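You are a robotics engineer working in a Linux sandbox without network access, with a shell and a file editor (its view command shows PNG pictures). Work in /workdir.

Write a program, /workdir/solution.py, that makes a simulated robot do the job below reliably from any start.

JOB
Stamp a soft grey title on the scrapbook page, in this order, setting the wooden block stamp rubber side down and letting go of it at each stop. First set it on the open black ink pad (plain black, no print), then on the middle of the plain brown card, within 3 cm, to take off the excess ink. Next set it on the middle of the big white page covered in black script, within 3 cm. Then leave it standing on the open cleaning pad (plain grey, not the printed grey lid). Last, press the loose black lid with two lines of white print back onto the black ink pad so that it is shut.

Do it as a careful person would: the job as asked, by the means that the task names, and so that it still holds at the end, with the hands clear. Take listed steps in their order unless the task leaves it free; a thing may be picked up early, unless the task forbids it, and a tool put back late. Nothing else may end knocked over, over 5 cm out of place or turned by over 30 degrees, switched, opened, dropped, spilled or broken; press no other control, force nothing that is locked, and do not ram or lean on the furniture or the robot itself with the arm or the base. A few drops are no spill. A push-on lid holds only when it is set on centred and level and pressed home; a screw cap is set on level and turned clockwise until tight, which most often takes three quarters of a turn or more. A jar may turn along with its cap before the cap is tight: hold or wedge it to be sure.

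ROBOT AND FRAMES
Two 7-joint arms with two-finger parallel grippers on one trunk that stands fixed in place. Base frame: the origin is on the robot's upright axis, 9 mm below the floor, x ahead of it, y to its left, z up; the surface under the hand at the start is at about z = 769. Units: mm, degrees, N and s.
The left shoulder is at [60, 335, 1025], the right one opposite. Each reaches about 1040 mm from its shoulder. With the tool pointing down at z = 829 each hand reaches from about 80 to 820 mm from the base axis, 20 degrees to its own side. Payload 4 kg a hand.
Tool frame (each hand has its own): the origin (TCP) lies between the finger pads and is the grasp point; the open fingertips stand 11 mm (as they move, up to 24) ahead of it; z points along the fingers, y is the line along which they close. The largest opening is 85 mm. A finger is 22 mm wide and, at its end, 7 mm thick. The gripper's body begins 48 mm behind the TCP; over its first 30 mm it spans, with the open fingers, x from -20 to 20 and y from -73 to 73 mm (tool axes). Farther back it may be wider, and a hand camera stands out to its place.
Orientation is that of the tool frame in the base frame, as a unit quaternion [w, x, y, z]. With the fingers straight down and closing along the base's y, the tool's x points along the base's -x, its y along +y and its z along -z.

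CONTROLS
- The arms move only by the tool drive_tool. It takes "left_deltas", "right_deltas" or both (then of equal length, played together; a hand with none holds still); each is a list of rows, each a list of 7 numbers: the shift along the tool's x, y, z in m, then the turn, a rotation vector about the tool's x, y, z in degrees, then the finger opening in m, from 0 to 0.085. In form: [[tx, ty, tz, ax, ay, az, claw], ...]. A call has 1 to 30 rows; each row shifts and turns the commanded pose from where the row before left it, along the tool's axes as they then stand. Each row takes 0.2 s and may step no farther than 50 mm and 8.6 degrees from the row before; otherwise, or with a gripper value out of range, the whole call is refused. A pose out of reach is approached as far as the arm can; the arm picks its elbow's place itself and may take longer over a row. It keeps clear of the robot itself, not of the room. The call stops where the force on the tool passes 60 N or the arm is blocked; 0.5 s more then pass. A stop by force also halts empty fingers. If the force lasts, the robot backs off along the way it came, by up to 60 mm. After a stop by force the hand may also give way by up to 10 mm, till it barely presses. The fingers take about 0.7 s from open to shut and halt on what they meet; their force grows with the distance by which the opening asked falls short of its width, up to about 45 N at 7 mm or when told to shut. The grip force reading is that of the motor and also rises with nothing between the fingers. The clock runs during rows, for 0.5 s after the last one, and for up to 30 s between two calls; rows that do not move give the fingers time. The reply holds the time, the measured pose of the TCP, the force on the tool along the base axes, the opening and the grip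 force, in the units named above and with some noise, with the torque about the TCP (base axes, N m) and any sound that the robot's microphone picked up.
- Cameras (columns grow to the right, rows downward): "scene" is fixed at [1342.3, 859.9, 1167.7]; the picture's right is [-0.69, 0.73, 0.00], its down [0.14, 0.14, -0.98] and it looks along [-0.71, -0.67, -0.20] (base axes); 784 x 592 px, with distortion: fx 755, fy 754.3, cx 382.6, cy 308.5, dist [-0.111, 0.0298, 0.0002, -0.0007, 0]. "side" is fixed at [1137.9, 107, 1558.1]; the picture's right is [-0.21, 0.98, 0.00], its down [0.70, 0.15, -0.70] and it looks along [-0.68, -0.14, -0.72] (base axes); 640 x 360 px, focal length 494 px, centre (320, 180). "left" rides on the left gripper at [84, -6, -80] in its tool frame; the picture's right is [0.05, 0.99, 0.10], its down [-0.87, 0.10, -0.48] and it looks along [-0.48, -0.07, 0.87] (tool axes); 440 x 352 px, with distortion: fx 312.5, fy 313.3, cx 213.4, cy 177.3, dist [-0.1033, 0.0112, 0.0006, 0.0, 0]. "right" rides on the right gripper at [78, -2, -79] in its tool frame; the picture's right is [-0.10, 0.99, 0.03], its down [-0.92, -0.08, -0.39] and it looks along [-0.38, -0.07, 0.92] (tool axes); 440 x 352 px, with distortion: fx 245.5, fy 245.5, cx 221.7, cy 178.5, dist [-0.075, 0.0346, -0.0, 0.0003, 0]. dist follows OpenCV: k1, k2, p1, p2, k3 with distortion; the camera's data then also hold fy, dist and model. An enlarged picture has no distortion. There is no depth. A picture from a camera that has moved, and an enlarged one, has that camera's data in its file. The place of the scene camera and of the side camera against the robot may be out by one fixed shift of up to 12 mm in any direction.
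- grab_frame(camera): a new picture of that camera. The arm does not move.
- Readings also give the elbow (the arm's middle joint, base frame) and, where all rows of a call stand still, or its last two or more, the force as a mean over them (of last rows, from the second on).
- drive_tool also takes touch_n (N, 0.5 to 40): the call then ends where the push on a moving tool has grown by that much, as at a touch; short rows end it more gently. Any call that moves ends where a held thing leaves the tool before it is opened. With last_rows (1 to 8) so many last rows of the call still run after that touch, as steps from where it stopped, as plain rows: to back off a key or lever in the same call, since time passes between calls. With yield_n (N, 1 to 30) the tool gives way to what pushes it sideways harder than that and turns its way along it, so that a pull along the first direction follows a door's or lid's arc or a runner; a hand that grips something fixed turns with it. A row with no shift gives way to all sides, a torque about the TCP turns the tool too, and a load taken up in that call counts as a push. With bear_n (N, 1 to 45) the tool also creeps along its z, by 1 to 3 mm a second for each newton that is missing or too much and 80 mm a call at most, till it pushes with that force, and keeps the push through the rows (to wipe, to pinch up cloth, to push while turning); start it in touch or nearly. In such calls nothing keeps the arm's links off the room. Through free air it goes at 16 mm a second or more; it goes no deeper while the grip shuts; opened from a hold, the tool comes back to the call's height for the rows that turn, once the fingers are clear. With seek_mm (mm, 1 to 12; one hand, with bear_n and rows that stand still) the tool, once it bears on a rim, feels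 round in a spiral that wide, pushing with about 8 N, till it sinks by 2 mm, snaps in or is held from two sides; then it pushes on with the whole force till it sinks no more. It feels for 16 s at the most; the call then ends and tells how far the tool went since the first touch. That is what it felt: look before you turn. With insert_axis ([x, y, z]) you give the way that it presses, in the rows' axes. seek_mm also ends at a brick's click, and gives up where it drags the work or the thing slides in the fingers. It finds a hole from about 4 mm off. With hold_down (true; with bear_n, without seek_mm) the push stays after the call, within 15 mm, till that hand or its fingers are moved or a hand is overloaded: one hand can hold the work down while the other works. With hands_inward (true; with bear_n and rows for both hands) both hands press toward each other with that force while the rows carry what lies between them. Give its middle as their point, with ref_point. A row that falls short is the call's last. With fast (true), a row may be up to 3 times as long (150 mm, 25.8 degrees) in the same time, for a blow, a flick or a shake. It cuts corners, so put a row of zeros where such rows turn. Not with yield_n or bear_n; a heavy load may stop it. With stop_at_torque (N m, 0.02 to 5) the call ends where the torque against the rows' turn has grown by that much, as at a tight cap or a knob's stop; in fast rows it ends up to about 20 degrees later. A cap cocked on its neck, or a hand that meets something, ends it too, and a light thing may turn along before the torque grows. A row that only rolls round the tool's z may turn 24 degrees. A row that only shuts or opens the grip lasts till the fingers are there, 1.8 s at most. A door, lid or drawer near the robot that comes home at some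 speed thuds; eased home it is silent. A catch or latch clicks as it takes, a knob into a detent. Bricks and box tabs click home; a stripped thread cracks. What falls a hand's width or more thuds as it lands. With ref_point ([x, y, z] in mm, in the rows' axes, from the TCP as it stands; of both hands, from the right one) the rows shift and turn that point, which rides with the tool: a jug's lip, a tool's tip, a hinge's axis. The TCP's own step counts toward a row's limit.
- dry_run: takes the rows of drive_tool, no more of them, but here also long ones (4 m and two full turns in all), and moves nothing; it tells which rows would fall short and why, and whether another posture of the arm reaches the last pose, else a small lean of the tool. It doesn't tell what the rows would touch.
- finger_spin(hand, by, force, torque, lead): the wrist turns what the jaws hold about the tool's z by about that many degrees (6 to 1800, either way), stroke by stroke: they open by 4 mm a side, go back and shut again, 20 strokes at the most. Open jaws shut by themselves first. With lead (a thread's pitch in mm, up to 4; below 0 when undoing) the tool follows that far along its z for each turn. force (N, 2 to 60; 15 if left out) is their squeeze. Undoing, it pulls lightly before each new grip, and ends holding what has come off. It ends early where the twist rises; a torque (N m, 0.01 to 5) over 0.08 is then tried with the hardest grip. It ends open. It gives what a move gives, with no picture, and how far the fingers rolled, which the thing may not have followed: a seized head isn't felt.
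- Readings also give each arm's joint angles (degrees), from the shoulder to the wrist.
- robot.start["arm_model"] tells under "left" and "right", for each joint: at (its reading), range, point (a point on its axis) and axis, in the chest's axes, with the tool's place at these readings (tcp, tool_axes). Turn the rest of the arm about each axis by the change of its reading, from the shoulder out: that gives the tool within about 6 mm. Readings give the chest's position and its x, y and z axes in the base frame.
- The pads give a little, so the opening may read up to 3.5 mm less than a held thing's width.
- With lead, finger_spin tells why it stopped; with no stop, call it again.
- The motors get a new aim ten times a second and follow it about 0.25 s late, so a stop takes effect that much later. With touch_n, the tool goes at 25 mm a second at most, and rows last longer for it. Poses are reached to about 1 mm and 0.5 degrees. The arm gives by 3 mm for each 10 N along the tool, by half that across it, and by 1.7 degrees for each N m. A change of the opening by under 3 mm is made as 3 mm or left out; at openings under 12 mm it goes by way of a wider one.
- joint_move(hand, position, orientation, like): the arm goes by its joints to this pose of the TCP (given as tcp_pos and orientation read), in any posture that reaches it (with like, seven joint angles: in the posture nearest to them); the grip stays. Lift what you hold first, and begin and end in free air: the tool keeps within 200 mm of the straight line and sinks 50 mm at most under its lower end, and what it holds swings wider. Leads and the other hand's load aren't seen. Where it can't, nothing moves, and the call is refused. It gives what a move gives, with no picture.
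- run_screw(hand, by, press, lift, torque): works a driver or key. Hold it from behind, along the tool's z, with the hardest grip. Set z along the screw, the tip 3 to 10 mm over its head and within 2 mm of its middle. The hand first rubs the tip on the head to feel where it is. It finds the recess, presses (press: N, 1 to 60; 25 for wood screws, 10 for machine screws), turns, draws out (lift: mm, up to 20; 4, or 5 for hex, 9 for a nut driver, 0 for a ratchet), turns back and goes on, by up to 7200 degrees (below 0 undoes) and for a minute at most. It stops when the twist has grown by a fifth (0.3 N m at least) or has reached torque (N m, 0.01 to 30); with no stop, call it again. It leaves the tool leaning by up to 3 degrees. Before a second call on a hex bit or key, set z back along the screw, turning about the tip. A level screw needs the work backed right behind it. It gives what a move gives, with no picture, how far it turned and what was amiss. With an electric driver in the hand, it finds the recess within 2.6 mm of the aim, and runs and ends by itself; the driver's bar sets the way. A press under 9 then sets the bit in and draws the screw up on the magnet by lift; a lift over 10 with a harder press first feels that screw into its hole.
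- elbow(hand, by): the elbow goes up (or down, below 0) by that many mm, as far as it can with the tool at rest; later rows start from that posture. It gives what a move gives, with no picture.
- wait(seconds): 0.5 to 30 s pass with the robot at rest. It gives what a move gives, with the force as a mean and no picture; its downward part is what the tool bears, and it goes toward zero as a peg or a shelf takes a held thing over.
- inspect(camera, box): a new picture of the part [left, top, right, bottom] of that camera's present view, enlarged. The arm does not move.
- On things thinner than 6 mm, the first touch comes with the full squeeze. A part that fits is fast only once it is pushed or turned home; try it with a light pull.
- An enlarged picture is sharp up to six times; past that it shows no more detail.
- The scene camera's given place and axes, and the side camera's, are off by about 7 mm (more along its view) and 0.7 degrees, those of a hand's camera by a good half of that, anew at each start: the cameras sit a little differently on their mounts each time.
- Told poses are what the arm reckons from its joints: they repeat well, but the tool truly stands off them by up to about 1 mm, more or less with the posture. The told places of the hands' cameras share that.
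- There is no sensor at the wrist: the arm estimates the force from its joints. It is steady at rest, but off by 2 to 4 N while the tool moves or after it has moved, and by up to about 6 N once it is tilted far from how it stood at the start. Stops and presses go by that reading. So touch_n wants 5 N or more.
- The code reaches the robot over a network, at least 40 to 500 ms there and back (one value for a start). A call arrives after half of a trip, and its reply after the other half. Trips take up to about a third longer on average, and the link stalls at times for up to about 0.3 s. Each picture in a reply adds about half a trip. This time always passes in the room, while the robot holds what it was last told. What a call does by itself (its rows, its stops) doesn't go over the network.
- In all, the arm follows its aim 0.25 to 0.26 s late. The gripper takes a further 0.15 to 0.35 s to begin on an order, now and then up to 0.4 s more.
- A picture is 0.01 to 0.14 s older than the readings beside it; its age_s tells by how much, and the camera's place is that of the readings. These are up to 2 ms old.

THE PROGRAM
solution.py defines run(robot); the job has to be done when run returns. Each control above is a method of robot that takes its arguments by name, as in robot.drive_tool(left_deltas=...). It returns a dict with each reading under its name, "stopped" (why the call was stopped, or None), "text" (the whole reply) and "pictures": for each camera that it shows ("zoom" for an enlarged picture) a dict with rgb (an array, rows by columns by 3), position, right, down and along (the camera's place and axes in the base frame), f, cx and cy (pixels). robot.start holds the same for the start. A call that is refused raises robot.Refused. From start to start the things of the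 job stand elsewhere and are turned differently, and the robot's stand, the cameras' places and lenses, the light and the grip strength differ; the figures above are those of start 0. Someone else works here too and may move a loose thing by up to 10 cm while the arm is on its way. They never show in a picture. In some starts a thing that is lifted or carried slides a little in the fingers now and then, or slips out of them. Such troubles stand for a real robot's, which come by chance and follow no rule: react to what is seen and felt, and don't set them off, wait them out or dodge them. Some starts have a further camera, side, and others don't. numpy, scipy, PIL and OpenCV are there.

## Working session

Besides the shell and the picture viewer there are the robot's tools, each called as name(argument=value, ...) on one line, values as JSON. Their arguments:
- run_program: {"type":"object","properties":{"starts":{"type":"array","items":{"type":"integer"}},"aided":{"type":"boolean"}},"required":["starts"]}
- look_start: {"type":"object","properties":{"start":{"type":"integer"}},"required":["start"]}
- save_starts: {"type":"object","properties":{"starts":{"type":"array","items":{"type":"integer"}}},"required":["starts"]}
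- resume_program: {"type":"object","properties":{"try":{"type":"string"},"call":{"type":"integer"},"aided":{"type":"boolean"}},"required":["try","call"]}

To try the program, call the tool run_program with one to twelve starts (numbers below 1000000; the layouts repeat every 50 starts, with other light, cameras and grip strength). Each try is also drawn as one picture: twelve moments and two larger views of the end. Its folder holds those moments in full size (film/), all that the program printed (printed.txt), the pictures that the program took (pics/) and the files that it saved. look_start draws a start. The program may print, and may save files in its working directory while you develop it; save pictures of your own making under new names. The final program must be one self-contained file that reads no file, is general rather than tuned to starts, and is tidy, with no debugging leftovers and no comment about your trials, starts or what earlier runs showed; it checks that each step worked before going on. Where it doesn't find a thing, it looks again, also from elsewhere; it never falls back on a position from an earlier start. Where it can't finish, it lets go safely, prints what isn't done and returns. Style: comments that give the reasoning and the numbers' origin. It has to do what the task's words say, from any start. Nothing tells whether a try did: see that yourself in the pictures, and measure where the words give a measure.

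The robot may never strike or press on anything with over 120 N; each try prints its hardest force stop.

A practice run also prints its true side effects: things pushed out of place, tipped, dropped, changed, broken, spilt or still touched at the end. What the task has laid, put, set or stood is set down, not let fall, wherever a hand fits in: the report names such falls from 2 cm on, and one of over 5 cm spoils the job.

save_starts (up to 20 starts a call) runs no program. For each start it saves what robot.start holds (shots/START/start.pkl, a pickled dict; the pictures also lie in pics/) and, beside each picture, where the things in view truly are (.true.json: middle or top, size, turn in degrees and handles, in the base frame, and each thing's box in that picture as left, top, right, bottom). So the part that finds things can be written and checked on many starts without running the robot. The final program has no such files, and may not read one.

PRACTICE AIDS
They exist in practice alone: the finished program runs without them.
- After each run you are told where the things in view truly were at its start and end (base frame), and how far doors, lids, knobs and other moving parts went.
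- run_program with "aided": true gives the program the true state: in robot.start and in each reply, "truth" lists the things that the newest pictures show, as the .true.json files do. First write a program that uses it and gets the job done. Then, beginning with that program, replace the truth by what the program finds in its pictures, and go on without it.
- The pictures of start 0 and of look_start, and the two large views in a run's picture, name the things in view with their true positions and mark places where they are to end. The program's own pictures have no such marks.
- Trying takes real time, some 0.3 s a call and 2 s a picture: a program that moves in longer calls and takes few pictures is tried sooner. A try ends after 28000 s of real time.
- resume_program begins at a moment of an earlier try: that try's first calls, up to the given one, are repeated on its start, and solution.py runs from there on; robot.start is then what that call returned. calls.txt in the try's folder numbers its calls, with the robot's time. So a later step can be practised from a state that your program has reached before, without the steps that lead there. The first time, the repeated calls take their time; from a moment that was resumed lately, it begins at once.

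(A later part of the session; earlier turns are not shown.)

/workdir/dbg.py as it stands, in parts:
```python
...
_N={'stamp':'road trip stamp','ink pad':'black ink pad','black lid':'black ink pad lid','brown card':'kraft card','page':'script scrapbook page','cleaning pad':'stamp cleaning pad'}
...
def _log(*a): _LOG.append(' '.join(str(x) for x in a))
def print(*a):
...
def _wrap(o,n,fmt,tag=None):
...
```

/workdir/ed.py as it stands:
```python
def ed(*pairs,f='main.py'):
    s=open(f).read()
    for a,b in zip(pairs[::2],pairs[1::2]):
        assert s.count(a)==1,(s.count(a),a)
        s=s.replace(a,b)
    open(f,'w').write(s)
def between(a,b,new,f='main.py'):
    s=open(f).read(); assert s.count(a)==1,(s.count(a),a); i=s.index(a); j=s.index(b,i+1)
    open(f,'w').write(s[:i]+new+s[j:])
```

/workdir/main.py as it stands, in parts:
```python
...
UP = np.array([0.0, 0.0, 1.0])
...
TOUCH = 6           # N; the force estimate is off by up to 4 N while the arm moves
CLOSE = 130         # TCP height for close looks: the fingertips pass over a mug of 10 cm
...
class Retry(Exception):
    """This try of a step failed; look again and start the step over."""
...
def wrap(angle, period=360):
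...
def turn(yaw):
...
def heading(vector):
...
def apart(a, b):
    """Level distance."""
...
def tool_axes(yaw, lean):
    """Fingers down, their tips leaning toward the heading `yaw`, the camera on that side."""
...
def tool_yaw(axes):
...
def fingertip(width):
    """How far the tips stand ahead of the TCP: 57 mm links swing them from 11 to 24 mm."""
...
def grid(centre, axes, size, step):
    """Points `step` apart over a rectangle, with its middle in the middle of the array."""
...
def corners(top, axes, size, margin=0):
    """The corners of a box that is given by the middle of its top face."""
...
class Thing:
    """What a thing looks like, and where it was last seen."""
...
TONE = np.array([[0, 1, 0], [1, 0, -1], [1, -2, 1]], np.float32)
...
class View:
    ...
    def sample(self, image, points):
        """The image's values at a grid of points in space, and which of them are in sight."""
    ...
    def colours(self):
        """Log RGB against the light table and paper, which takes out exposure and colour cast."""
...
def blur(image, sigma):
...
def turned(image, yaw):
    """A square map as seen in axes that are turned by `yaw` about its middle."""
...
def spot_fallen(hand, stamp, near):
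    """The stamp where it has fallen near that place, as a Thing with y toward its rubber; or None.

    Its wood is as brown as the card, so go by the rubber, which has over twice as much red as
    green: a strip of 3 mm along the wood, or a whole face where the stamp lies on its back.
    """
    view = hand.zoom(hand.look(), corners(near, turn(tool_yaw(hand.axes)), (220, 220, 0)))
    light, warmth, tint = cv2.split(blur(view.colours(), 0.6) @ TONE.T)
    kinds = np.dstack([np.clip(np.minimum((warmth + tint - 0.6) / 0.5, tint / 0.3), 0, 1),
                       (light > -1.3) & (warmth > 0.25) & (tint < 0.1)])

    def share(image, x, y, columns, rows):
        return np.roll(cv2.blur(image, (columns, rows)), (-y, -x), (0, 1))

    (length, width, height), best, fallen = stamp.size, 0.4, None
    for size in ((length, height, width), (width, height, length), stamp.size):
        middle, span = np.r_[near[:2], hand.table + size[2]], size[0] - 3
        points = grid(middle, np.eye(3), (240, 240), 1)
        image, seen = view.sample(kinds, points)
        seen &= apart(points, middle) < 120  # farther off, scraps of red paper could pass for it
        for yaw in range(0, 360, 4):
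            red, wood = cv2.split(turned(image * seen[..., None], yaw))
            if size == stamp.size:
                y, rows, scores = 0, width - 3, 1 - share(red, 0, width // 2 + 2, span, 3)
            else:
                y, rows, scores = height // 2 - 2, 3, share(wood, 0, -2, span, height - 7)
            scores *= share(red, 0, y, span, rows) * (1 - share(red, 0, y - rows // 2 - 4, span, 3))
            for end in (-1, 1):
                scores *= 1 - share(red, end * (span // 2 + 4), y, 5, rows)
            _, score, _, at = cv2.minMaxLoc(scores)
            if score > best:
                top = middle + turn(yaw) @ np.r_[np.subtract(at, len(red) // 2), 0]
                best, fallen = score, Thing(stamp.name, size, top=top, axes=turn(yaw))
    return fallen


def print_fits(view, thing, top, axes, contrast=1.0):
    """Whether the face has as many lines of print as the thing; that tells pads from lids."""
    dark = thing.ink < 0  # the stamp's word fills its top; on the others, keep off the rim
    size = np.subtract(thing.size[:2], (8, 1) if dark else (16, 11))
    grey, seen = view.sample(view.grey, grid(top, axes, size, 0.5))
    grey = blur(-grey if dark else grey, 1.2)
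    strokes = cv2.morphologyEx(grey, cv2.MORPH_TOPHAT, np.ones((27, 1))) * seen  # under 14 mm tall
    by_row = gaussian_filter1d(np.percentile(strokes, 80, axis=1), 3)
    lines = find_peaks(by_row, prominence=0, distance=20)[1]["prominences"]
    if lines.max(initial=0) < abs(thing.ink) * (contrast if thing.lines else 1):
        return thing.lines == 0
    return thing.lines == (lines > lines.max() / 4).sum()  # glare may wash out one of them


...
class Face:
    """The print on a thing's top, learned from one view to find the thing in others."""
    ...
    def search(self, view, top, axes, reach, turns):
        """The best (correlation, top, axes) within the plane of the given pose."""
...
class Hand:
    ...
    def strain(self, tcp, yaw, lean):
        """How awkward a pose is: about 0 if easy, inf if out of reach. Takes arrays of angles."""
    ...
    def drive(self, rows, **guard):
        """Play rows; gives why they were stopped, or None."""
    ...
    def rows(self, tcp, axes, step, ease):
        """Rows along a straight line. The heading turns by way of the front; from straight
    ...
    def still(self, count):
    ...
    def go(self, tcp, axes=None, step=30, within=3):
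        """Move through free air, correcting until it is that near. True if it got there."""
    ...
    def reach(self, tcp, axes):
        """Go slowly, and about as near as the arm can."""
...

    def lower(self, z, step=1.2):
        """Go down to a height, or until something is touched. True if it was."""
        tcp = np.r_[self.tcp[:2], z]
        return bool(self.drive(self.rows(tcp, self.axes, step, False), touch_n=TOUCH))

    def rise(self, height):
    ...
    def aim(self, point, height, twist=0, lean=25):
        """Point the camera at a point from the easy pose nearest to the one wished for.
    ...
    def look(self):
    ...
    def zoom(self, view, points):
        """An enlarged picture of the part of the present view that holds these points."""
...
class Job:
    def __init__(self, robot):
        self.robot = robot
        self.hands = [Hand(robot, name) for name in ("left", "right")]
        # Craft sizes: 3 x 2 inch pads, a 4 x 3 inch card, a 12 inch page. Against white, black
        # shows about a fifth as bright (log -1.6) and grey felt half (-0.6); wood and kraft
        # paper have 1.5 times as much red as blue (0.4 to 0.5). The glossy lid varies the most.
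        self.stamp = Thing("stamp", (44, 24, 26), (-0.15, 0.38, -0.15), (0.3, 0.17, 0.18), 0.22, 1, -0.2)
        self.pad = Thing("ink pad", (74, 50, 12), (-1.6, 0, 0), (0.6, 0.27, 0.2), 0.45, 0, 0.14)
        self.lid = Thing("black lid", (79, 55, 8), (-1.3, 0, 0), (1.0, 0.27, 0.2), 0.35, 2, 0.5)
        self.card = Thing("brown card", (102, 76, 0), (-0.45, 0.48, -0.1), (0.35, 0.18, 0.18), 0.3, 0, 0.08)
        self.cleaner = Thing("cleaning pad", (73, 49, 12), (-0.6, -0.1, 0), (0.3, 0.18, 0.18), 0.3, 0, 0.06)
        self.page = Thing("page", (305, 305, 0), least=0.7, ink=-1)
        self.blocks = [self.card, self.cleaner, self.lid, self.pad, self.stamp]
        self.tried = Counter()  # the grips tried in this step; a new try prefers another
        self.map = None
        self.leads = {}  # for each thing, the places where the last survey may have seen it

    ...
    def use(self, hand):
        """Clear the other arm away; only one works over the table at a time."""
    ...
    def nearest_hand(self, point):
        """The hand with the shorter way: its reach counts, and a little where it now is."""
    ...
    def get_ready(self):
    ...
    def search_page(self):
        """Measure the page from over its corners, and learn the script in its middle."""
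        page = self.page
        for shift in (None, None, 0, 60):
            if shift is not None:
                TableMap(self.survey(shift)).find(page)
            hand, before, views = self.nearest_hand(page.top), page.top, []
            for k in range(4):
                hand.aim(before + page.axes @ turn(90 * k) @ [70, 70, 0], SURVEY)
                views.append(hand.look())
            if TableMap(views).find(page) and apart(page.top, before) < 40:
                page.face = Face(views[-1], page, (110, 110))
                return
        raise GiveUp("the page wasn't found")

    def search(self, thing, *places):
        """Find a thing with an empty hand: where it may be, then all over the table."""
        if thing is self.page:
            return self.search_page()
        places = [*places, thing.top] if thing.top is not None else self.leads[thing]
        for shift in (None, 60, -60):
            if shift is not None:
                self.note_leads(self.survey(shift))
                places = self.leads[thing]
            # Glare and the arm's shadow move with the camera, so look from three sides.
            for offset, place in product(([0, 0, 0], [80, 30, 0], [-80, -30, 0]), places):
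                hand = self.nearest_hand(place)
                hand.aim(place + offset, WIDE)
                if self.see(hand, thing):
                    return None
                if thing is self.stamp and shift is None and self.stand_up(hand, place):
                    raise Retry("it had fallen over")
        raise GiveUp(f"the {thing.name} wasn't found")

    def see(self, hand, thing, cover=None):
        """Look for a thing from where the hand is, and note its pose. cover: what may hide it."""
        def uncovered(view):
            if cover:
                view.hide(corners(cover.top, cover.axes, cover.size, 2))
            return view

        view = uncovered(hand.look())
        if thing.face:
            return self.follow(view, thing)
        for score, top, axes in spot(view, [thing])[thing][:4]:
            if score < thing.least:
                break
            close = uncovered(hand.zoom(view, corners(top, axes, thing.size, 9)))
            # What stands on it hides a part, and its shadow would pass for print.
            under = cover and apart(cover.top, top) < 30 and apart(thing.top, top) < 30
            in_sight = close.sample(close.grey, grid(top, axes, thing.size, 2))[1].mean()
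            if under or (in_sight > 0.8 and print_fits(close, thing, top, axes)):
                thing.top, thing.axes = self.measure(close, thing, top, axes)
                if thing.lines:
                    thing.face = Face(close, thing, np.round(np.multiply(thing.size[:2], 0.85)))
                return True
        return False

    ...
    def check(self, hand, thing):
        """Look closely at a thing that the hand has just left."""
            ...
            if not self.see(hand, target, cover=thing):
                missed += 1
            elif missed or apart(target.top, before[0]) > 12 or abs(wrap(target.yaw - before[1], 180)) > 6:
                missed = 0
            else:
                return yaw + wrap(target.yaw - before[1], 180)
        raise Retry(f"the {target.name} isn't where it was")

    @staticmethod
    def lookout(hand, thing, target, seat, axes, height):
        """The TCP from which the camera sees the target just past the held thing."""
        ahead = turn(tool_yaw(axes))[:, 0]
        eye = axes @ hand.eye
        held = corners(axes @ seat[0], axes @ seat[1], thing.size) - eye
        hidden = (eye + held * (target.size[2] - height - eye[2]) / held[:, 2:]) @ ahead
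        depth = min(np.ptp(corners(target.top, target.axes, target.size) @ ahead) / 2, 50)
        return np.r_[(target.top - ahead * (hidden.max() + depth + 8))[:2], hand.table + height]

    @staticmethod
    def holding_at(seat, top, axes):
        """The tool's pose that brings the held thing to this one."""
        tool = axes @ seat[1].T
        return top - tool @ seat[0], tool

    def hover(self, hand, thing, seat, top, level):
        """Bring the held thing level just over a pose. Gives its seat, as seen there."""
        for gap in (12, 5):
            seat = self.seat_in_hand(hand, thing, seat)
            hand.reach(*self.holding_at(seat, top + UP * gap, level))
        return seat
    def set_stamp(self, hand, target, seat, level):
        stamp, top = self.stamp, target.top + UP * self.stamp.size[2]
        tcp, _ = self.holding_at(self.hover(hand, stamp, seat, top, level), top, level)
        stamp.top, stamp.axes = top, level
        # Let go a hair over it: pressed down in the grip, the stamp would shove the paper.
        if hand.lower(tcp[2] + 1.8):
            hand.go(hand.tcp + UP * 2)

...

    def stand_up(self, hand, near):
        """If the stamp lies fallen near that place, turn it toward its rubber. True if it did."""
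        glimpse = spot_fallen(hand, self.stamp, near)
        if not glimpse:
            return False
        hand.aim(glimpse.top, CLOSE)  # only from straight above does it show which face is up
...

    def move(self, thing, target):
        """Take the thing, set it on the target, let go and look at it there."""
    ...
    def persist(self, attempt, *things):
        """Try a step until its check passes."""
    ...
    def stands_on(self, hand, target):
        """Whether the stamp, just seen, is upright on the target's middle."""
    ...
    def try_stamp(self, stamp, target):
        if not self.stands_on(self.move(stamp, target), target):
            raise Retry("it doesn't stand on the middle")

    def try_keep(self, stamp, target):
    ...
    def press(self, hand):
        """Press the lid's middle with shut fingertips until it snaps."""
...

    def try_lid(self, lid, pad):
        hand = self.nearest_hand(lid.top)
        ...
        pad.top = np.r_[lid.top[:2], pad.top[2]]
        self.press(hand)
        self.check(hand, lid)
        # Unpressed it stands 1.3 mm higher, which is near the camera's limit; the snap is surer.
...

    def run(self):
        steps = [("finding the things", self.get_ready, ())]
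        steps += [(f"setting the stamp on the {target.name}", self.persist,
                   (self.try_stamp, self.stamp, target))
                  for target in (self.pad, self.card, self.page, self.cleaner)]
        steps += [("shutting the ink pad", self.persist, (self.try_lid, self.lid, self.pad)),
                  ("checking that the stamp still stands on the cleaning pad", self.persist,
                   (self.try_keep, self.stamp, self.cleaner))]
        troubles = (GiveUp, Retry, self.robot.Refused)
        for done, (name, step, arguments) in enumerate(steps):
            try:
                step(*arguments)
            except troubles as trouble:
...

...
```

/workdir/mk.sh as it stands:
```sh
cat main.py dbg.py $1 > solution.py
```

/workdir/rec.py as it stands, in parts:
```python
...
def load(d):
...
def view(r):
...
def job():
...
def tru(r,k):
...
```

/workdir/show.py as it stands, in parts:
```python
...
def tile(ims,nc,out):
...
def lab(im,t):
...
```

View /workdir/o.png

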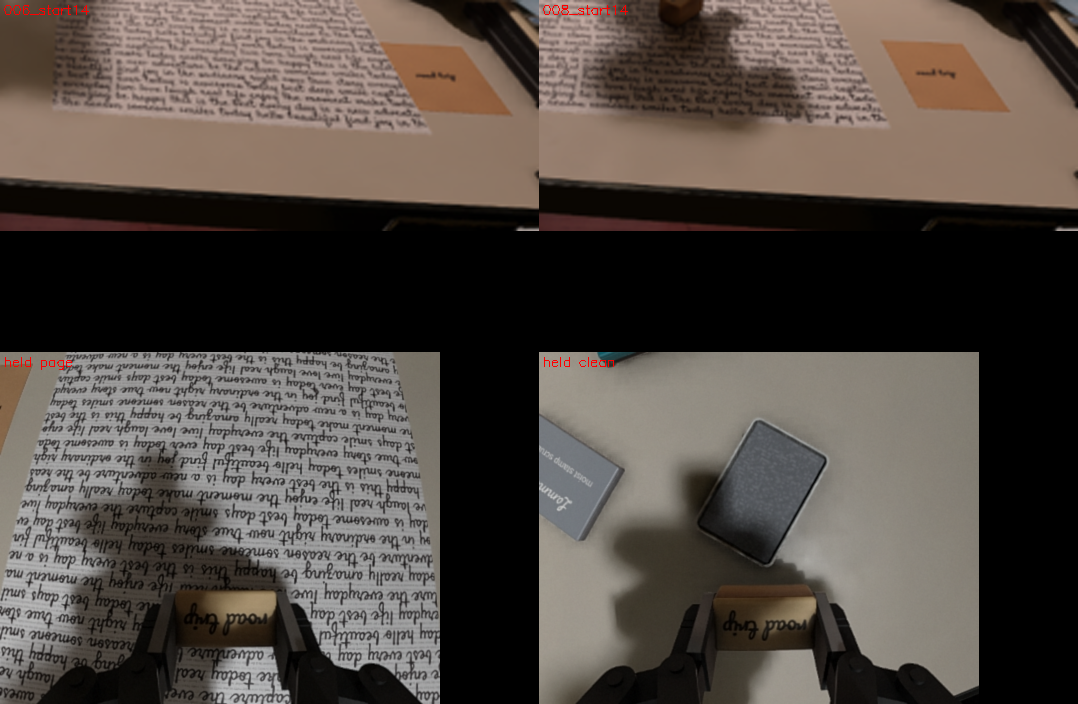

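```bash
cd /workdir
cat > x_press.py <<'E'

def _press(s,hand,force,dwell=0):
    top=s.stamp.top; yaw=heading(top-hand.shoulder)
    lean=min(range(4,60,2),key=lambda lean:hand.strain(top+UP*25,yaw,lean)+lean/8)
    axes=tool_axes(yaw,lean); tcp=top-axes@[-9,0,fingertip(0)]; hand.opening=0
    hand.go(np.r_[tcp[:2],hand.table+CLOSE],axes); hand.reach(tcp+UP*6,axes); f0=hand.force; b={k:np.array(_T[k]['centre']) for k in _N.values() if k in _T}
    t=hand.lower(tcp[2]-8,1); f1=hand.force-f0; z=hand.tcp[2]-tcp[2]
    while hand.force[2]-f0[2]<force: hand.drive(hand.rows(np.r_[tcp[:2],hand.tcp[2]-3],hand.axes,1,False))
    if dwell: hand.drive(hand.still(dwell))
    f2=hand.force-f0; hand.rise(CLOSE); s.check(hand,s.stamp)
    print('PRESS',lean,t,round(z,1),f1,f2,{k[-5:]:(np.array(_T[k]['centre'])-b[k]).tolist() for k in b if abs(np.array(_T[k]['centre'])-b[k]).max()>0})
def _shot(s,t):
    h=s.nearest_hand(t.top); h.aim(t.top,CLOSE); _TAG[0]='shot'; h.zoom(h.look(),corners(t.top,t.axes,(80,80,0)))
def _run(s):
    s.get_ready()
    for force,dwell in ((-9,0),(15,10)):
        for t in (s.pad,s.card,s.page,s.cleaner):
            s.persist(s.try_stamp,s.stamp,t); _press(s,s.nearest_hand(t.top),force,dwell)
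        _shot(s,s.card); _shot(s,s.page)
Job.run=_run
E
sh mk.sh x_press.py
```

```text
(no output)
```

run_program(starts=[14,22], aided=true)

```text
start 14: the program ran to its end; ended at 657 s after 408 calls; force stops 0; side effects: none; picture: runs/022_start14/film.png
truly, at the start (base frame, mm): road trip stamp middle [917.0, -16.0, 782.0], turned 71.0 degrees; black ink pad middle [778.0, 40.0, 775.0], turned -149.0 degrees; kraft card middle [929.0, 458.0, 769.0], its own corners [[979.0, 419.0, 769.0], [981.0, 495.0, 769.0], [879.0, 498.0, 769.0], [878.0, 421.0, 769.0]], 100% lying open; script scrapbook page middle [844.0, 246.0, 769.0], its own corners [[986.0, 83.0, 769.0], [1006.0, 387.0, 769.0], [702.0, 408.0, 769.0], [682.0, 104.0, 769.0]], 100% lying open; stamp cleaning pad middle [417.0, 96.0, 775.0], turned -51.0 degrees; stamp cleaning pad lid middle [479.0, 218.0, 773.0], turned 37.0 degrees; teal ink pad lid middle [559.0, 119.0, 780.0], turned 86.0 degrees; teal ink pad middle [559.0, 119.0, 775.0], turned 86.0 degrees; paper pad's cover middle [590.0, -154.0, 775.0], turned to -0.0 degrees (shut 0.0, open 180.0); stylus middle [488.0, 341.0, 773.0], turned 51.0 degrees; teal dotted pad sheet middle [589.0, -154.0, 773.0], its own corners [[659.0, -235.0, 773.0], [670.0, -83.0, 773.0], [520.0, -72.0, 773.0], [509.0, -224.0, 774.0]], 100% lying open; blue check pad sheet middle [589.0, -154.0, 772.0], its own corners [[659.0, -235.0, 772.0], [670.0, -83.0, 772.0], [520.0, -72.0, 773.0], [509.0, -224.0, 773.0]], 100% lying open; paper pad middle [588.0, -153.0, 772.0], turned 86.0 degrees; yellow leaf pad sheet middle [589.0, -154.0, 772.0], its own corners [[659.0, -235.0, 772.0], [670.0, -83.0, 772.0], [520.0, -72.0, 772.0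], [509.0, -224.0, 772.0]], 100% lying open; brown sprig pad sheet middle [589.0, -154.0, 772.0], its own corners [[659.0, -235.0, 772.0], [670.0, -83.0, 772.0], [520.0, -72.0, 772.0], [509.0, -224.0, 772.0]], 100% lying open; coral striped pad sheet middle [589.0, -154.0, 771.0], its own corners [[659.0, -235.0, 771.0], [670.0, -83.0, 771.0], [520.0, -72.0, 771.0], [509.0, -224.0, 771.0]], 100% lying open
truly, at the end (base frame, mm): road trip stamp middle [418.0, 97.0, 794.0], turned 109.0 degrees; black ink pad middle [778.0, 40.0, 775.0], turned -149.0 degrees; kraft card middle [928.0, 458.0, 769.0], its own corners [[978.0, 420.0, 769.0], [979.0, 496.0, 769.0], [878.0, 497.0, 769.0], [877.0, 421.0, 769.0]], 100% lying open; script scrapbook page middle [844.0, 246.0, 769.0], its own corners [[986.0, 83.0, 769.0], [1006.0, 387.0, 769.0], [702.0, 408.0, 769.0], [682.0, 104.0, 769.0]], 100% lying open; stamp cleaning pad middle [417.0, 96.0, 775.0], turned -51.0 degrees; journaling pen middle [622.0, 357.0, 773.0], turned 93.0 degrees; teal ink pad lid middle [559.0, 119.0, 780.0], turned 86.0 degrees; pencil middle [563.0, 381.0, 772.0], turned 81.0 degrees; black ink pad lid middle [667.0, 16.0, 773.0], turned 86.0 degrees; teal ink pad middle [559.0, 119.0, 775.0], turned 86.0 degrees; coffee mug middle [780.0, 553.0, 816.0], turned 82.0 degrees; stamp cleaning pad lid middle [479.0, 218.0, 773.0], turned 37.0 degrees; stylus middle [488.0, 341.0, 773.0], turned 51.0 degrees; punch lever middle [493.0, -316.0, 806.0], turned to -0.0 degrees (shut 0.0, open 12.0); eraser middle [620.0, 519.0, 775.0], turned 93.0 degrees; embossing crank middle [766.0, -364.0, 892.0], turned to 0.0 degrees (shut 0.0, open 1440.0)
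truly, parts that move: paper pad's cover turns from 0 (shut) to 180 (open) degrees: -0 at the start, -0 to -0 on the way, -0 at the end; punch lever turns from 0 (shut) to 12 (open) degrees: -0 at the start, -0 to -0 on the way, -0 at the end; embossing crank turns from 0 (shut) to 1440 (open) degrees: 0 at the start, 0 to 0 on the way, 0 at the end; embossing folder's lid turns from 0 (shut) to 110 (open) degrees: -0 at the start, -0 to -0 on the way, -0 at the end; embossing folder slides from 0 (shut) to 200 (open) mm: 0 at the start, 0 to 0 on the way, 0 at the end; album cover turns from 0 (shut) to 180 (open) degrees: -0 at the start, -0 to -0 on the way, -0 at the end
PRESS 18 True 1.1 [-0.5  0.3  0.5] [-0.5  0.3  0.5] {}
PRESS 40 True 2.1 [-0.1 -1.5  1.2] [-0.1 -1.5  1.2] {}
PRESS 22 True 1.5 [0.  0.  1.4] [0.  0.  1.4] {}
PRESS 4 True 0.2 [ 1.  -0.4 -0.1] [ 1.  -0.4 -0.1] {}
PRESS 20 True 1.6 [-0.3  0.5  1. ] [-3.5  0.  15.3] {'stamp': [-1.0, 3.0, 0.0]}
PRESS 40 True 2.7 [-0.2 -0.1  1. ] [-4.6 -0.3 15.1] {'stamp': [-3.0, -1.0, 0.0], ' card': [-1.0, 0.0, 0.0]}
PRESS 22 True 2.0 [-0.1  0.1  0.8] [-2.8  0.1 17.3] {'stamp': [-3.0, 1.0, 0.0]}
PRESS 4 True 0.2 [-0.2  0.2  0.5] [-3.7 -0.3 18.3] {'stamp': [0.0, 1.0, 0.0]}

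start 22: the program ran to its end; ended at 780 s after 470 calls; force stops 0; side effects: none; picture: runs/022_start22/film.png
truly, at the start (base frame, mm): road trip stamp middle [572.0, -87.0, 782.0], turned -176.0 degrees; black ink pad middle [681.0, -22.0, 775.0], turned 100.0 degrees; kraft card middle [511.0, -515.0, 769.0], its own corners [[461.0, -476.0, 769.0], [459.0, -552.0, 769.0], [561.0, -555.0, 769.0], [563.0, -478.0, 769.0]], 100% lying open; script scrapbook page middle [598.0, -303.0, 769.0], its own corners [[457.0, -140.0, 769.0], [435.0, -443.0, 769.0], [739.0, -466.0, 769.0], [761.0, -162.0, 769.0]], 100% lying open; stamp cleaning pad middle [846.0, -309.0, 775.0], turned -165.0 degrees; glue stick cap middle [533.0, 306.0, 848.0], turned -124.0 degrees; ink dauber middle [465.0, 276.0, 797.0], turned -95.0 degrees; mint card middle [502.0, 108.0, 769.0], its own corners [[452.0, 147.0, 769.0], [450.0, 71.0, 769.0], [551.0, 68.0, 769.0], [553.0, 144.0, 769.0]], 100% lying open; glue stick middle [533.0, 306.0, 809.0], turned -124.0 degrees; paper burnisher middle [511.0, 1.0, 772.0], turned -19.0 degrees; embossing crank middle [708.0, 301.0, 892.0], turned to 0.0 degrees (shut 0.0, open 1440.0); pink dotted paper middle [666.0, 113.0, 770.0], its own corners [[588.0, 188.0, 770.0], [591.0, 36.0, 770.0], [743.0, 39.0, 770.0], [740.0, 191.0, 770.0]], 100% lying open; green sprig paper middle [672.0, 121.0, 769.0], its own corners [[601.0, 202.0, 769.0], [591.0, 50.0, 769.0], [743.0, 40.0, 769.0], [753.0, 192.0, 769.0]], 100% lying open; yellow check paper middle [679.0, 128.0, 769.0], its own corners [[615.0, 215.0, 769.0], [592.0, 65.0, 769.0], [743.0, 42.0, 769.0], [766.0, 192.0, 769.0]], 100% lying open; embossing folder's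 lid middle [611.0, 415.0, 807.0], turned to -0.0 degrees (shut 0.0, open 110.0); embossing folder middle [614.0, 415.0, 802.0], slid to 0.0 (shut 0.0, open 200.0)
truly, at the end (base frame, mm): road trip stamp middle [842.0, -307.0, 794.0], turned 17.0 degrees; black ink pad middle [681.0, -22.0, 775.0], turned 100.0 degrees; kraft card middle [512.0, -515.0, 769.0], its own corners [[463.0, -475.0, 769.0], [460.0, -551.0, 769.0], [561.0, -555.0, 769.0], [564.0, -479.0, 769.0]], 100% lying open; script scrapbook page middle [597.0, -304.0, 769.0], its own corners [[457.0, -141.0, 769.0], [434.0, -444.0, 769.0], [738.0, -467.0, 769.0], [761.0, -163.0, 769.0]], 100% lying open; stamp cleaning pad middle [846.0, -309.0, 775.0], turned -165.0 degrees; journaling pen middle [806.0, -473.0, 773.0], turned -117.0 degrees; embossing folder's lid middle [611.0, 415.0, 807.0], turned to -0.0 degrees (shut 0.0, open 110.0); embossing folder middle [614.0, 415.0, 802.0], slid to 0.0 (shut 0.0, open 200.0); coffee mug middle [660.0, -610.0, 815.0], turned -98.0 degrees; glue stick cap middle [533.0, 306.0, 848.0], turned -124.0 degrees; pencil middle [865.0, -444.0, 772.0], turned -96.0 degrees; black ink pad lid middle [778.0, -75.0, 773.0], turned -95.0 degrees; glue stick middle [533.0, 306.0, 809.0], turned -124.0 degrees; teal ink pad lid middle [884.0, -179.0, 780.0], turned -95.0 degrees; teal ink pad middle [884.0, -179.0, 775.0], turned -95.0 degrees; paper burnisher middle [511.0, 1.0, 772.0], turned -19.0 degrees
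truly, parts that move: embossing crank turns from 0 (shut) to 1440 (open) degrees: 0 at the start, 0 to 0 on the way, 0 at the end; embossing folder's lid turns from 0 (shut) to 110 (open) degrees: -0 at the start, -0 to -0 on the way, -0 at the end; embossing folder slides from 0 (shut) to 200 (open) mm: 0 at the start, 0 to 0 on the way, 0 at the end; paper pad's cover turns from 0 (shut) to 180 (open) degrees: -0 at the start, -0 to -0 on the way, -0 at the end; album cover turns from 0 (shut) to 180 (open) degrees: -0 at the start, -0 to -0 on the way, -0 at the end
Trouble with the stamp: the fingers missed the stamp. Looking again.
PRESS 8 True -1.2 [-3.6 -0.9  0.5] [-3.6 -0.9  0.5] {}
PRESS 4 True -0.6 [0.2 0.6 0.9] [0.2 0.6 0.9] {}
PRESS 4 True -0.5 [-0.2 -1.2 -0.1] [-0.2 -1.2 -0.1] {}
PRESS 20 True -0.5 [-0.2 -0.8  0.7] [-0.2 -0.8  0.7] {}
PRESS 4 True -0.9 [-0.5 -0.7  1.9] [-2.6 -1.8 16.4] {'stamp': [-1.0, -1.0, 0.0]}
Trouble with the stamp: the brown card isn't where it was. Looking again.
Trouble with the stamp: it slipped out of the fingers. Looking again.
PRESS 4 True -0.5 [ 0.  -0.1  0.3] [-3.1  1.4 16.7] {}
PRESS 4 True -0.7 [0.4 0.3 0.5] [ 0.4 -1.1 17.5] {'stamp': [-3.0, 0.0, 0.0], ' page': [-1.0, 0.0, 0.0]}
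PRESS 20 True -0.6 [-0.7 -0.2  0.9] [-4.9 -0.8 15.5] {'stamp': [-2.0, 0.0, 0.0]}
```

```bash
cd /workdir && cat > shots.py <<'E'
from rec import *
import glob
ims=[]
for d in sorted(glob.glob('runs/'+sys.argv[1]+'*')):
    ims+=[lab(cv2.resize(view(r).rgb-8,None,fx=.7,fy=.7,interpolation=cv2.INTER_AREA),f"{d[9:]} {r['i']}") for r in load(d[5:]) if r['tag']=='shot' and r['zoom']]
tile(ims,4,'o.png')
E
python3 shots.py 022
```

```text
(no output)
```

View /workdir/o.png

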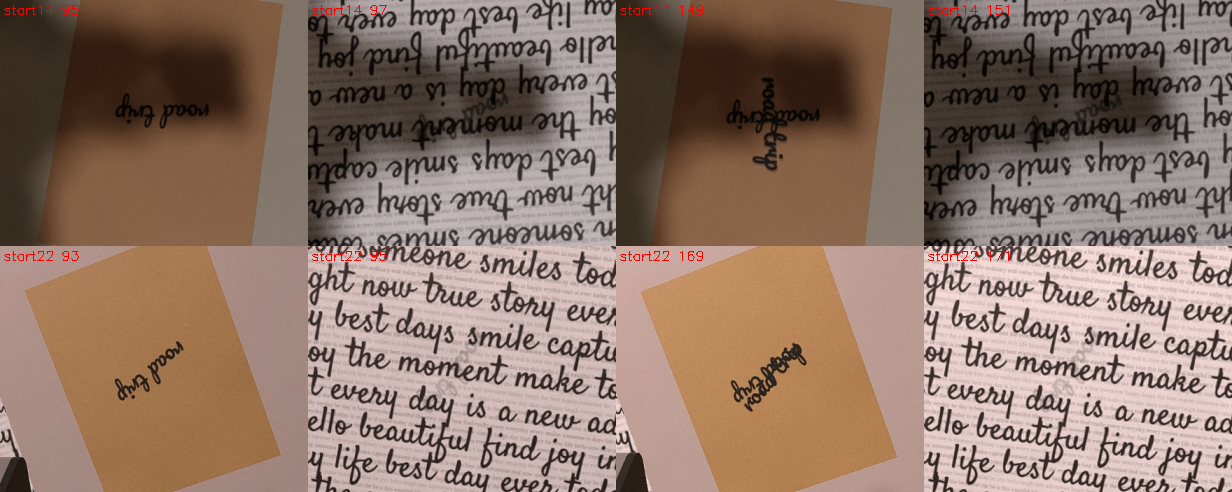

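```bash
cd /workdir
cat > t9.py <<'E'
from rec import *
from main import *
import glob
def prom(view,top,axes):
    grey,seen=view.sample(view.grey,grid(top,axes,(36,23),.5)); grey=blur(-grey,1.2)
    st=cv2.morphologyEx(grey,cv2.MORPH_TOPHAT,np.ones((27,1)))*seen
    return find_peaks(gaussian_filter1d(np.percentile(st,80,axis=1),3),prominence=0,distance=20)[1]['prominences'].round(2)
J=job()
for d in ('022_start14','022_start22'):
    R=load(d); s=[r for r in R if r['tag']=='shot' and r['zoom']][0]
    k=[r['known'] for r in R[:s['i']] if r['tag']=='see stamp' and r['known']['stamp'][0] is not None and apart(r['known']['stamp'][0],r['known']['brown card'][0])<20][-1]['stamp']
    print(d,prom(view(s),k[0]-UP*26,k[1]),print_fits(view(s),J.stamp,k[0]-UP*26,k[1]))
for d in glob.glob('runs/019*'):
    r=[r for r in load(d[5:]) if r['tag']=='see brown card' and r['zoom']][0]; print(d,prom(view(r),*tru(r,'brown card')))
E
python3 t9.py; grep -n "isn't where" runs/022_start22/log.txt; grep -n "def press" -A22 main.py | head -5
```

```text
022_start14 [0.57] True
022_start22 [0.69] True
runs/019_start5 [0.]
runs/019_start8 [0. 0.]
runs/019_start6 [0. 0.]
runs/019_start20 [0. 0.]
runs/019_start7 [0.]
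runs/019_start31 [0.]
422:PRINT Trouble with the stamp: the brown card isn't where it was. Looking again.
1232:    def press(self, hand):
1233-        """Press the lid's middle with shut fingertips until it snaps."""
1234-        top = self.lid.top
1235-        yaw = heading(top - hand.shoulder)
1236-        lean = min(range(4, 60, 2), key=lambda lean: hand.strain(top + UP * 25, yaw, lean) + lean / 8)
```

```bash
cd /workdir && python3 - <<'E'
from ed import *
ed('''            # What stands on it hides a part, and its shadow would pass for print.
            under = cover and apart(cover.top, top) < 30 and apart(thing.top, top) < 30
            in_sight = close.sample(close.grey, grid(top, axes, thing.size, 2))[1].mean()
            if under or (in_sight > 0.8 and print_fits(close, thing, top, axes)):
''','''            # At its old place it needn't look plain: the card gets printed on, and the shadow
            # of what stands on a thing would pass for print.
            stayed = thing.top is not None and apart(thing.top, top) < 30
            marked = thing is self.card or cover and apart(cover.top, top) < 30
            in_sight = close.sample(close.grey, grid(top, axes, thing.size, 2))[1].mean()
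            if (stayed and marked) or (in_sight > 0.8 and print_fits(close, thing, top, axes)):
''',
'''                page.face = Face(views[-1], page, (110, 110))
                return
''','''                page.face = Face(views[-1], page, (110, 110))
                return hand
''',
'''        """Find a thing with an empty hand: where it may be, then all over the table."""
''','''        """Find a thing where it may be, or else all over the table. Gives the hand that sees it."""
''',
'''                if self.see(hand, thing):
                    return None
''','''                if self.see(hand, thing):
                    return hand
''',
'''        self.map = None
''','''        self.push = 9           # N on the stamp: a light press, well over the force's error
        self.map = None
''',
'''        if not self.stands_on(self.move(stamp, target), target):
            raise Retry("it doesn't stand on the middle")
''','''        hand = self.move(stamp, target)
        if not self.stands_on(hand, target):
            raise Retry("it doesn't stand on the middle")
        # Its own weight is too little to pass ink on. Each press prints, so there is just one.
        self.touch(self.use(hand), stamp, self.push)
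        hand.rise(CLOSE)

    def card_is_printed(self):
        card, hand = self.card, self.search(self.card)
        view = hand.zoom(hand.look(), corners(card.top, card.axes, card.size))
        grey, seen = view.sample(view.grey, grid(card.top, card.axes, (70, 60), 0.5))
        strokes = cv2.morphologyEx(blur(grey, 1), cv2.MORPH_BLACKHAT, np.ones((9, 9))) * seen
        return (strokes > 0.2).sum() > 100  # 25 square mm, about a quarter of the title's ink

    def check_print(self):
        """Grey hardly shows among the script, but the card tells whether the stamp took ink.
        If it didn't, the page is still blank too, and the round is done again more firmly."""
        if self.card_is_printed():
            return
        self.push *= 2
        for target in (self.pad, self.card, self.page):
            self.persist(self.try_stamp, self.stamp, target)
        if not self.card_is_printed():
            print("The stamp was set down and pressed at each stop, but the title didn't print.")
''',
'''    def stand_up(self, hand, near):''','''    @staticmethod
    def touch(hand, thing, force):
        """Bring the shut fingertips down on the thing's middle, up to that force."""
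        top, yaw = thing.top, heading(thing.top - hand.shoulder)
        leans = np.arange(4, 63, 2)  # the more upright, the less the arm's give drags it sideways
        axes = tool_axes(yaw, leans[np.argmin(hand.strain(top + UP * 25, yaw, leans) + leans / 8)])
        tcp = top - axes @ [-9, 0, fingertip(0)]  # leaning, the tips touch with their rear corner
        hand.opening = 0
        hand.go(np.r_[tcp[:2], hand.table + CLOSE], axes)
        hand.reach(tcp + UP * 8, axes)
        if not hand.lower(tcp[2] - 9, 1, force):
            raise Retry("it wasn't under the fingers")

    def stand_up(self, hand, near):''',
'''    def lower(self, z, step=1.2):''','''    def lower(self, z, step=1.2, force=TOUCH):''',
'''step, False), touch_n=TOUCH))''','''step, False), touch_n=force))''',
'''        # Let go a hair over it: pressed down in the grip, the stamp would shove the paper.
        if hand.lower(tcp[2] + 1.8):''','''        # Let go just over it, by the errors of camera and arm together: pressed down in the
        # grip, the stamp would bear on one edge and shove the paper out from under it.
        if hand.lower(tcp[2] + 2.5):''',
'''        steps = [("finding the things", self.get_ready, ())]
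        steps += [(f"setting the stamp on the {target.name}", self.persist,
                   (self.try_stamp, self.stamp, target))
                  for target in (self.pad, self.card, self.page, self.cleaner)]
        steps += [("shutting the ink pad", self.persist, (self.try_lid, self.lid, self.pad)),
                  ("checking that the stamp still stands on the cleaning pad", self.persist,
                   (self.try_keep, self.stamp, self.cleaner))]
''','''        def stop_on(target):
            return (f"setting the stamp on the {target.name}",
                    lambda: self.persist(self.try_stamp, self.stamp, target))

        steps = [("finding the things", self.get_ready),
                 stop_on(self.pad), stop_on(self.card), stop_on(self.page),
                 ("checking the print", self.check_print),
                 stop_on(self.cleaner),
                 ("shutting the ink pad", lambda: self.persist(self.try_lid, self.lid, self.pad)),
                 ("checking that the stamp still stands on the cleaning pad",
                  lambda: self.persist(self.try_keep, self.stamp, self.cleaner))]
''',
'''        for done, (name, step, arguments) in enumerate(steps):
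            try:
                step(*arguments)''','''        for done, (name, step) in enumerate(steps):
            try:
                step()''',
'''        self.press(hand)
''','''        self.press_lid(hand)
''')
between('''    def press(self, hand):''','''    def try_lid(''','''    def press_lid(self, hand):
        """Press the lid's middle until it snaps."""
        self.touch(hand, self.lid, TOUCH)
        middle = hand.tcp[:2]
        # The arm gives, so the force grows with each 4 mm asked; a push fit takes 45 N at most.
        for _ in range(14):
            pressing = hand.rows(np.r_[middle, hand.tcp[2] - 4], hand.axes, 1, False)
            if hand.drive(pressing) or hand.force[2] > (12 if "snap" in hand.heard else 50):
                break
        hand.rise(CLOSE)

''')
# inked rubber on a stamp that lies on its back
between('''    Its wood is as brown as the card''','''def print_fits(''','''    Its wood is as brown as the card, so go by the rubber, which has over twice as much red as
    green: a strip of 3 mm along the wood, or a whole face where the stamp lies on its back.
    Inked, that face is black, but so are shadows; it counts only where no red is found.
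    """
    view = hand.zoom(hand.look(), corners(near, turn(tool_yaw(hand.axes)), (220, 220, 0)))
    light, warmth, tint = cv2.split(blur(view.colours(), 0.6) @ TONE.T)
    red = np.clip(np.minimum((warmth + tint - 0.6) / 0.5, tint / 0.3), 0, 1)
    black = np.float32(light < -1)
    brown = (light > -1.3) & (warmth > 0.25) & (tint < 0.1)

    def share(image, x, y, columns, rows):
        return np.roll(cv2.blur(image, (columns, rows)), (-y, -x), (0, 1))

    (length, width, height), best, fallen = stamp.size, 0.4, None
    for size, colour in (((length, height, width), red), ((width, height, length), red),
                         (stamp.size, red), (stamp.size, black)):
        if fallen and colour is black:
            break
        middle, span = np.r_[near[:2], hand.table + size[2]], size[0] - 3
        points = grid(middle, np.eye(3), (240, 240), 1)
        image, seen = view.sample(np.dstack([colour, brown]), points)
        seen &= apart(points, middle) < 120  # farther off, scraps of red paper could pass for it
        for yaw in range(0, 360, 4):
            rubber, wood = cv2.split(turned(image * seen[..., None], yaw))
            other = turned(np.float32(seen), yaw) - rubber
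            if size == stamp.size:
                y, rows, scores = 0, width - 3, share(other, 0, width // 2 + 2, span, 3)
            else:
                y, rows, scores = height // 2 - 2, 3, share(wood, 0, -2, span, height - 7)
            scores *= share(rubber, 0, y, span, rows) * share(other, 0, y - rows // 2 - 4, span, 3)
            for end in (-1, 1):
                scores *= share(other, end * (span // 2 + 4), y, 5, rows)
            _, score, _, at = cv2.minMaxLoc(scores)
            if score > best:
                top = middle + turn(yaw) @ np.r_[np.subtract(at, len(wood) // 2), 0]
                best, fallen = score, Thing(stamp.name, size, top=top, axes=turn(yaw))
    return fallen


''')
E
cat > t10.py <<'E'
from rec import *
from main import *
import glob,types
J=job()
def run(r,near):
    v=view(r); h=v.hand; h.look=lambda:v; h.zoom=lambda *a:v
    return spot_fallen(h,J.stamp,near)
for d in ('021_start15','021_start16','021_start18'):
    o=[]
    for r in load(d):
        if r['tag']=='fallen' and r['zoom']:
            c=np.array(r['T']['road trip stamp']['centre']); f=run(r,c); o.append(f and (r['i'],f.size[2],round(apart(f.top,c))))
    print(d,o)
# false alarms on pictures with no fallen stamp
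n=0
for d in sorted(glob.glob('runs/019*')):
    for r in [r for r in load(d[5:]) if r['tag'].startswith('see') and not r['zoom'] and r['p'][2]>950]:
        f=run(r,r['known'][r['tag'][4:]][0] if r['known'][r['tag'][4:]][0] is not None else tru(r,r['tag'][4:])[0]); n+=1
        if f: print('FALSE',d,r['i'],r['tag'],f.size,f.top)
print(n)
E
python3 t10.py
```

```text
021_start15 [(44, 24, 3), (46, 24, 0), (62, 24, 1), (72, 26, 1), (74, 26, 1), (78, 24, 3), (80, 24, 3), (106, 24, 1), (108, 24, 1), (132, 24, 2), (134, 24, 0)]
021_start16 [(43, 24, 1), (45, 24, 0), (61, 24, 1), None, None, None, None, None, None]
021_start18 [(50, 24, 2), (52, 24, 0), (68, 24, 1), (78, 26, 1), (80, 26, 1), (84, 24, 1), (86, 24, 1), (112, 24, 0), (114, 24, 0), (138, 24, 2), (140, 24, 1)]
FALSE runs/019_start20 34 see stamp (44, 24, 26) [ 555.5  -119.11  786.48]
FALSE runs/019_start20 38 see stamp (44, 24, 26) [627.66 -12.02 786.49]
FALSE runs/019_start20 40 see ink pad (44, 24, 26) [786.84 -93.26 786.49]
FALSE runs/019_start31 50 see brown card (44, 24, 26) [ 445.17 -380.25  779.39]
FALSE runs/019_start6 32 see ink pad (44, 24, 26) [634.99 -47.37 795.72]
FALSE runs/019_start6 34 see stamp (44, 24, 26) [634.05 -40.7  795.72]
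FALSE runs/019_start7 35 see stamp (44, 24, 26) [585.1  -39.99 787.93]
FALSE runs/019_start8 36 see stamp (44, 24, 26) [511.86 -34.89 782.68]
37
```

```bash
cd /workdir && python3 - <<'E'
from rec import *
from main import *
R=load('021_start16')
for i in (71,79,83):
    r=R[i]; v=view(r); t=r['T']['road trip stamp']; top=np.r_[t['centre'][:2],v.hand.table+26]; ax=turn(t['yaw'])
    im=v.sample(blur(v.colours(),.6)@TONE.T,grid(top,ax,(30,32),1))[0].mean(1)
    print(i); print(im[:,0].round(1)[[*range(0,9),16,*range(24,33)]]); print(im[:,1].round(1)[[*range(0,9),16,*range(24,33)]])
E
```

```text
71
[-1.9 -2.  -2.2 -2.2 -1.8 -1.8 -1.9 -1.9 -1.9 -1.9 -1.8 -1.8 -0.9 -0.2 -0.4 -0.3 -0.3 -0.2 -0.2]
[0.3 0.3 0.3 0.4 0.5 0.5 0.3 0.1 0.  0.  0.1 0.3 0.4 0.3 0.3 0.1 0.  0.  0. ]
79
[-1.3 -1.4 -1.5 -1.6 -1.7 -1.7 -2.  -2.1 -2.  -2.  -2.  -2.  -1.1 -0.3 -0.2 -0.3 -0.4 -0.5 -0.6]
[0.2 0.2 0.3 0.3 0.4 0.3 0.2 0.1 0.  0.  0.1 0.4 0.5 0.4 0.5 0.5 0.5 0.5 0.4]
83
[-1.2 -1.4 -1.5 -1.6 -1.7 -1.7 -1.9 -2.1 -2.1 -2.  -2.  -2.1 -1.4 -0.4 -0.2 -0.3 -0.4 -0.5 -0.6]
[0.2 0.2 0.3 0.3 0.3 0.3 0.3 0.1 0.1 0.1 0.1 0.3 0.6 0.4 0.5 0.5 0.5 0.5 0.4]
```

```bash
cd /workdir && python3 - <<'E'
from ed import *
ed('''    black = np.float32(light < -1)
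''','''    black = np.float32((light < -1.3) & (warmth < 0.2))
''')
E
python3 t10.py
```

```text
021_start15 [(44, 24, 3), (46, 24, 0), (62, 24, 1), (72, 26, 1), (74, 26, 1), (78, 24, 3), (80, 24, 3), (106, 24, 1), (108, 24, 1), (132, 24, 2), (134, 24, 0)]
021_start16 [(43, 24, 1), (45, 24, 0), (61, 24, 1), (71, 26, 4), (75, 26, 3), (79, 26, 2), (83, 26, 1), None, None]
021_start18 [(50, 24, 2), (52, 24, 0), (68, 24, 1), (78, 26, 1), (80, 26, 1), (84, 24, 1), (86, 24, 1), (112, 24, 0), (114, 24, 0), (138, 24, 2), (140, 24, 1)]
37
```

```bash
cd /workdir && cp main.py main_v4.py
cat > x_shot.py <<'E'

_tk=Job.try_keep
def _keep(s,*a):
    _tk(s,*a)
    for t in (s.cleaner,s.pad,s.page,s.card):
        h=s.nearest_hand(t.top); h.aim(t.top,CLOSE,lean=-10 if t.size[2] else 25); _TAG[0]='shot'; h.zoom(h.look(),corners(t.top,t.axes,(80,70,0)))
    l,p=_T['black ink pad lid'],_T['black ink pad']; _log('PRINT lid-pad',np.subtract(l['centre'],p['centre']),l['tilt'],round(wrap(l['yaw']-p['yaw'],180)))
Job.try_keep=_keep
_wrap(Job,'try_stamp',lambda r,s,st,t:f"{t.name} {(np.subtract(_T['road trip stamp']['centre'],_T[_N[t.name]]['centre'])).astype(int).tolist()}")
E
sh mk.sh x_shot.py
```

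```text
(no output)
```

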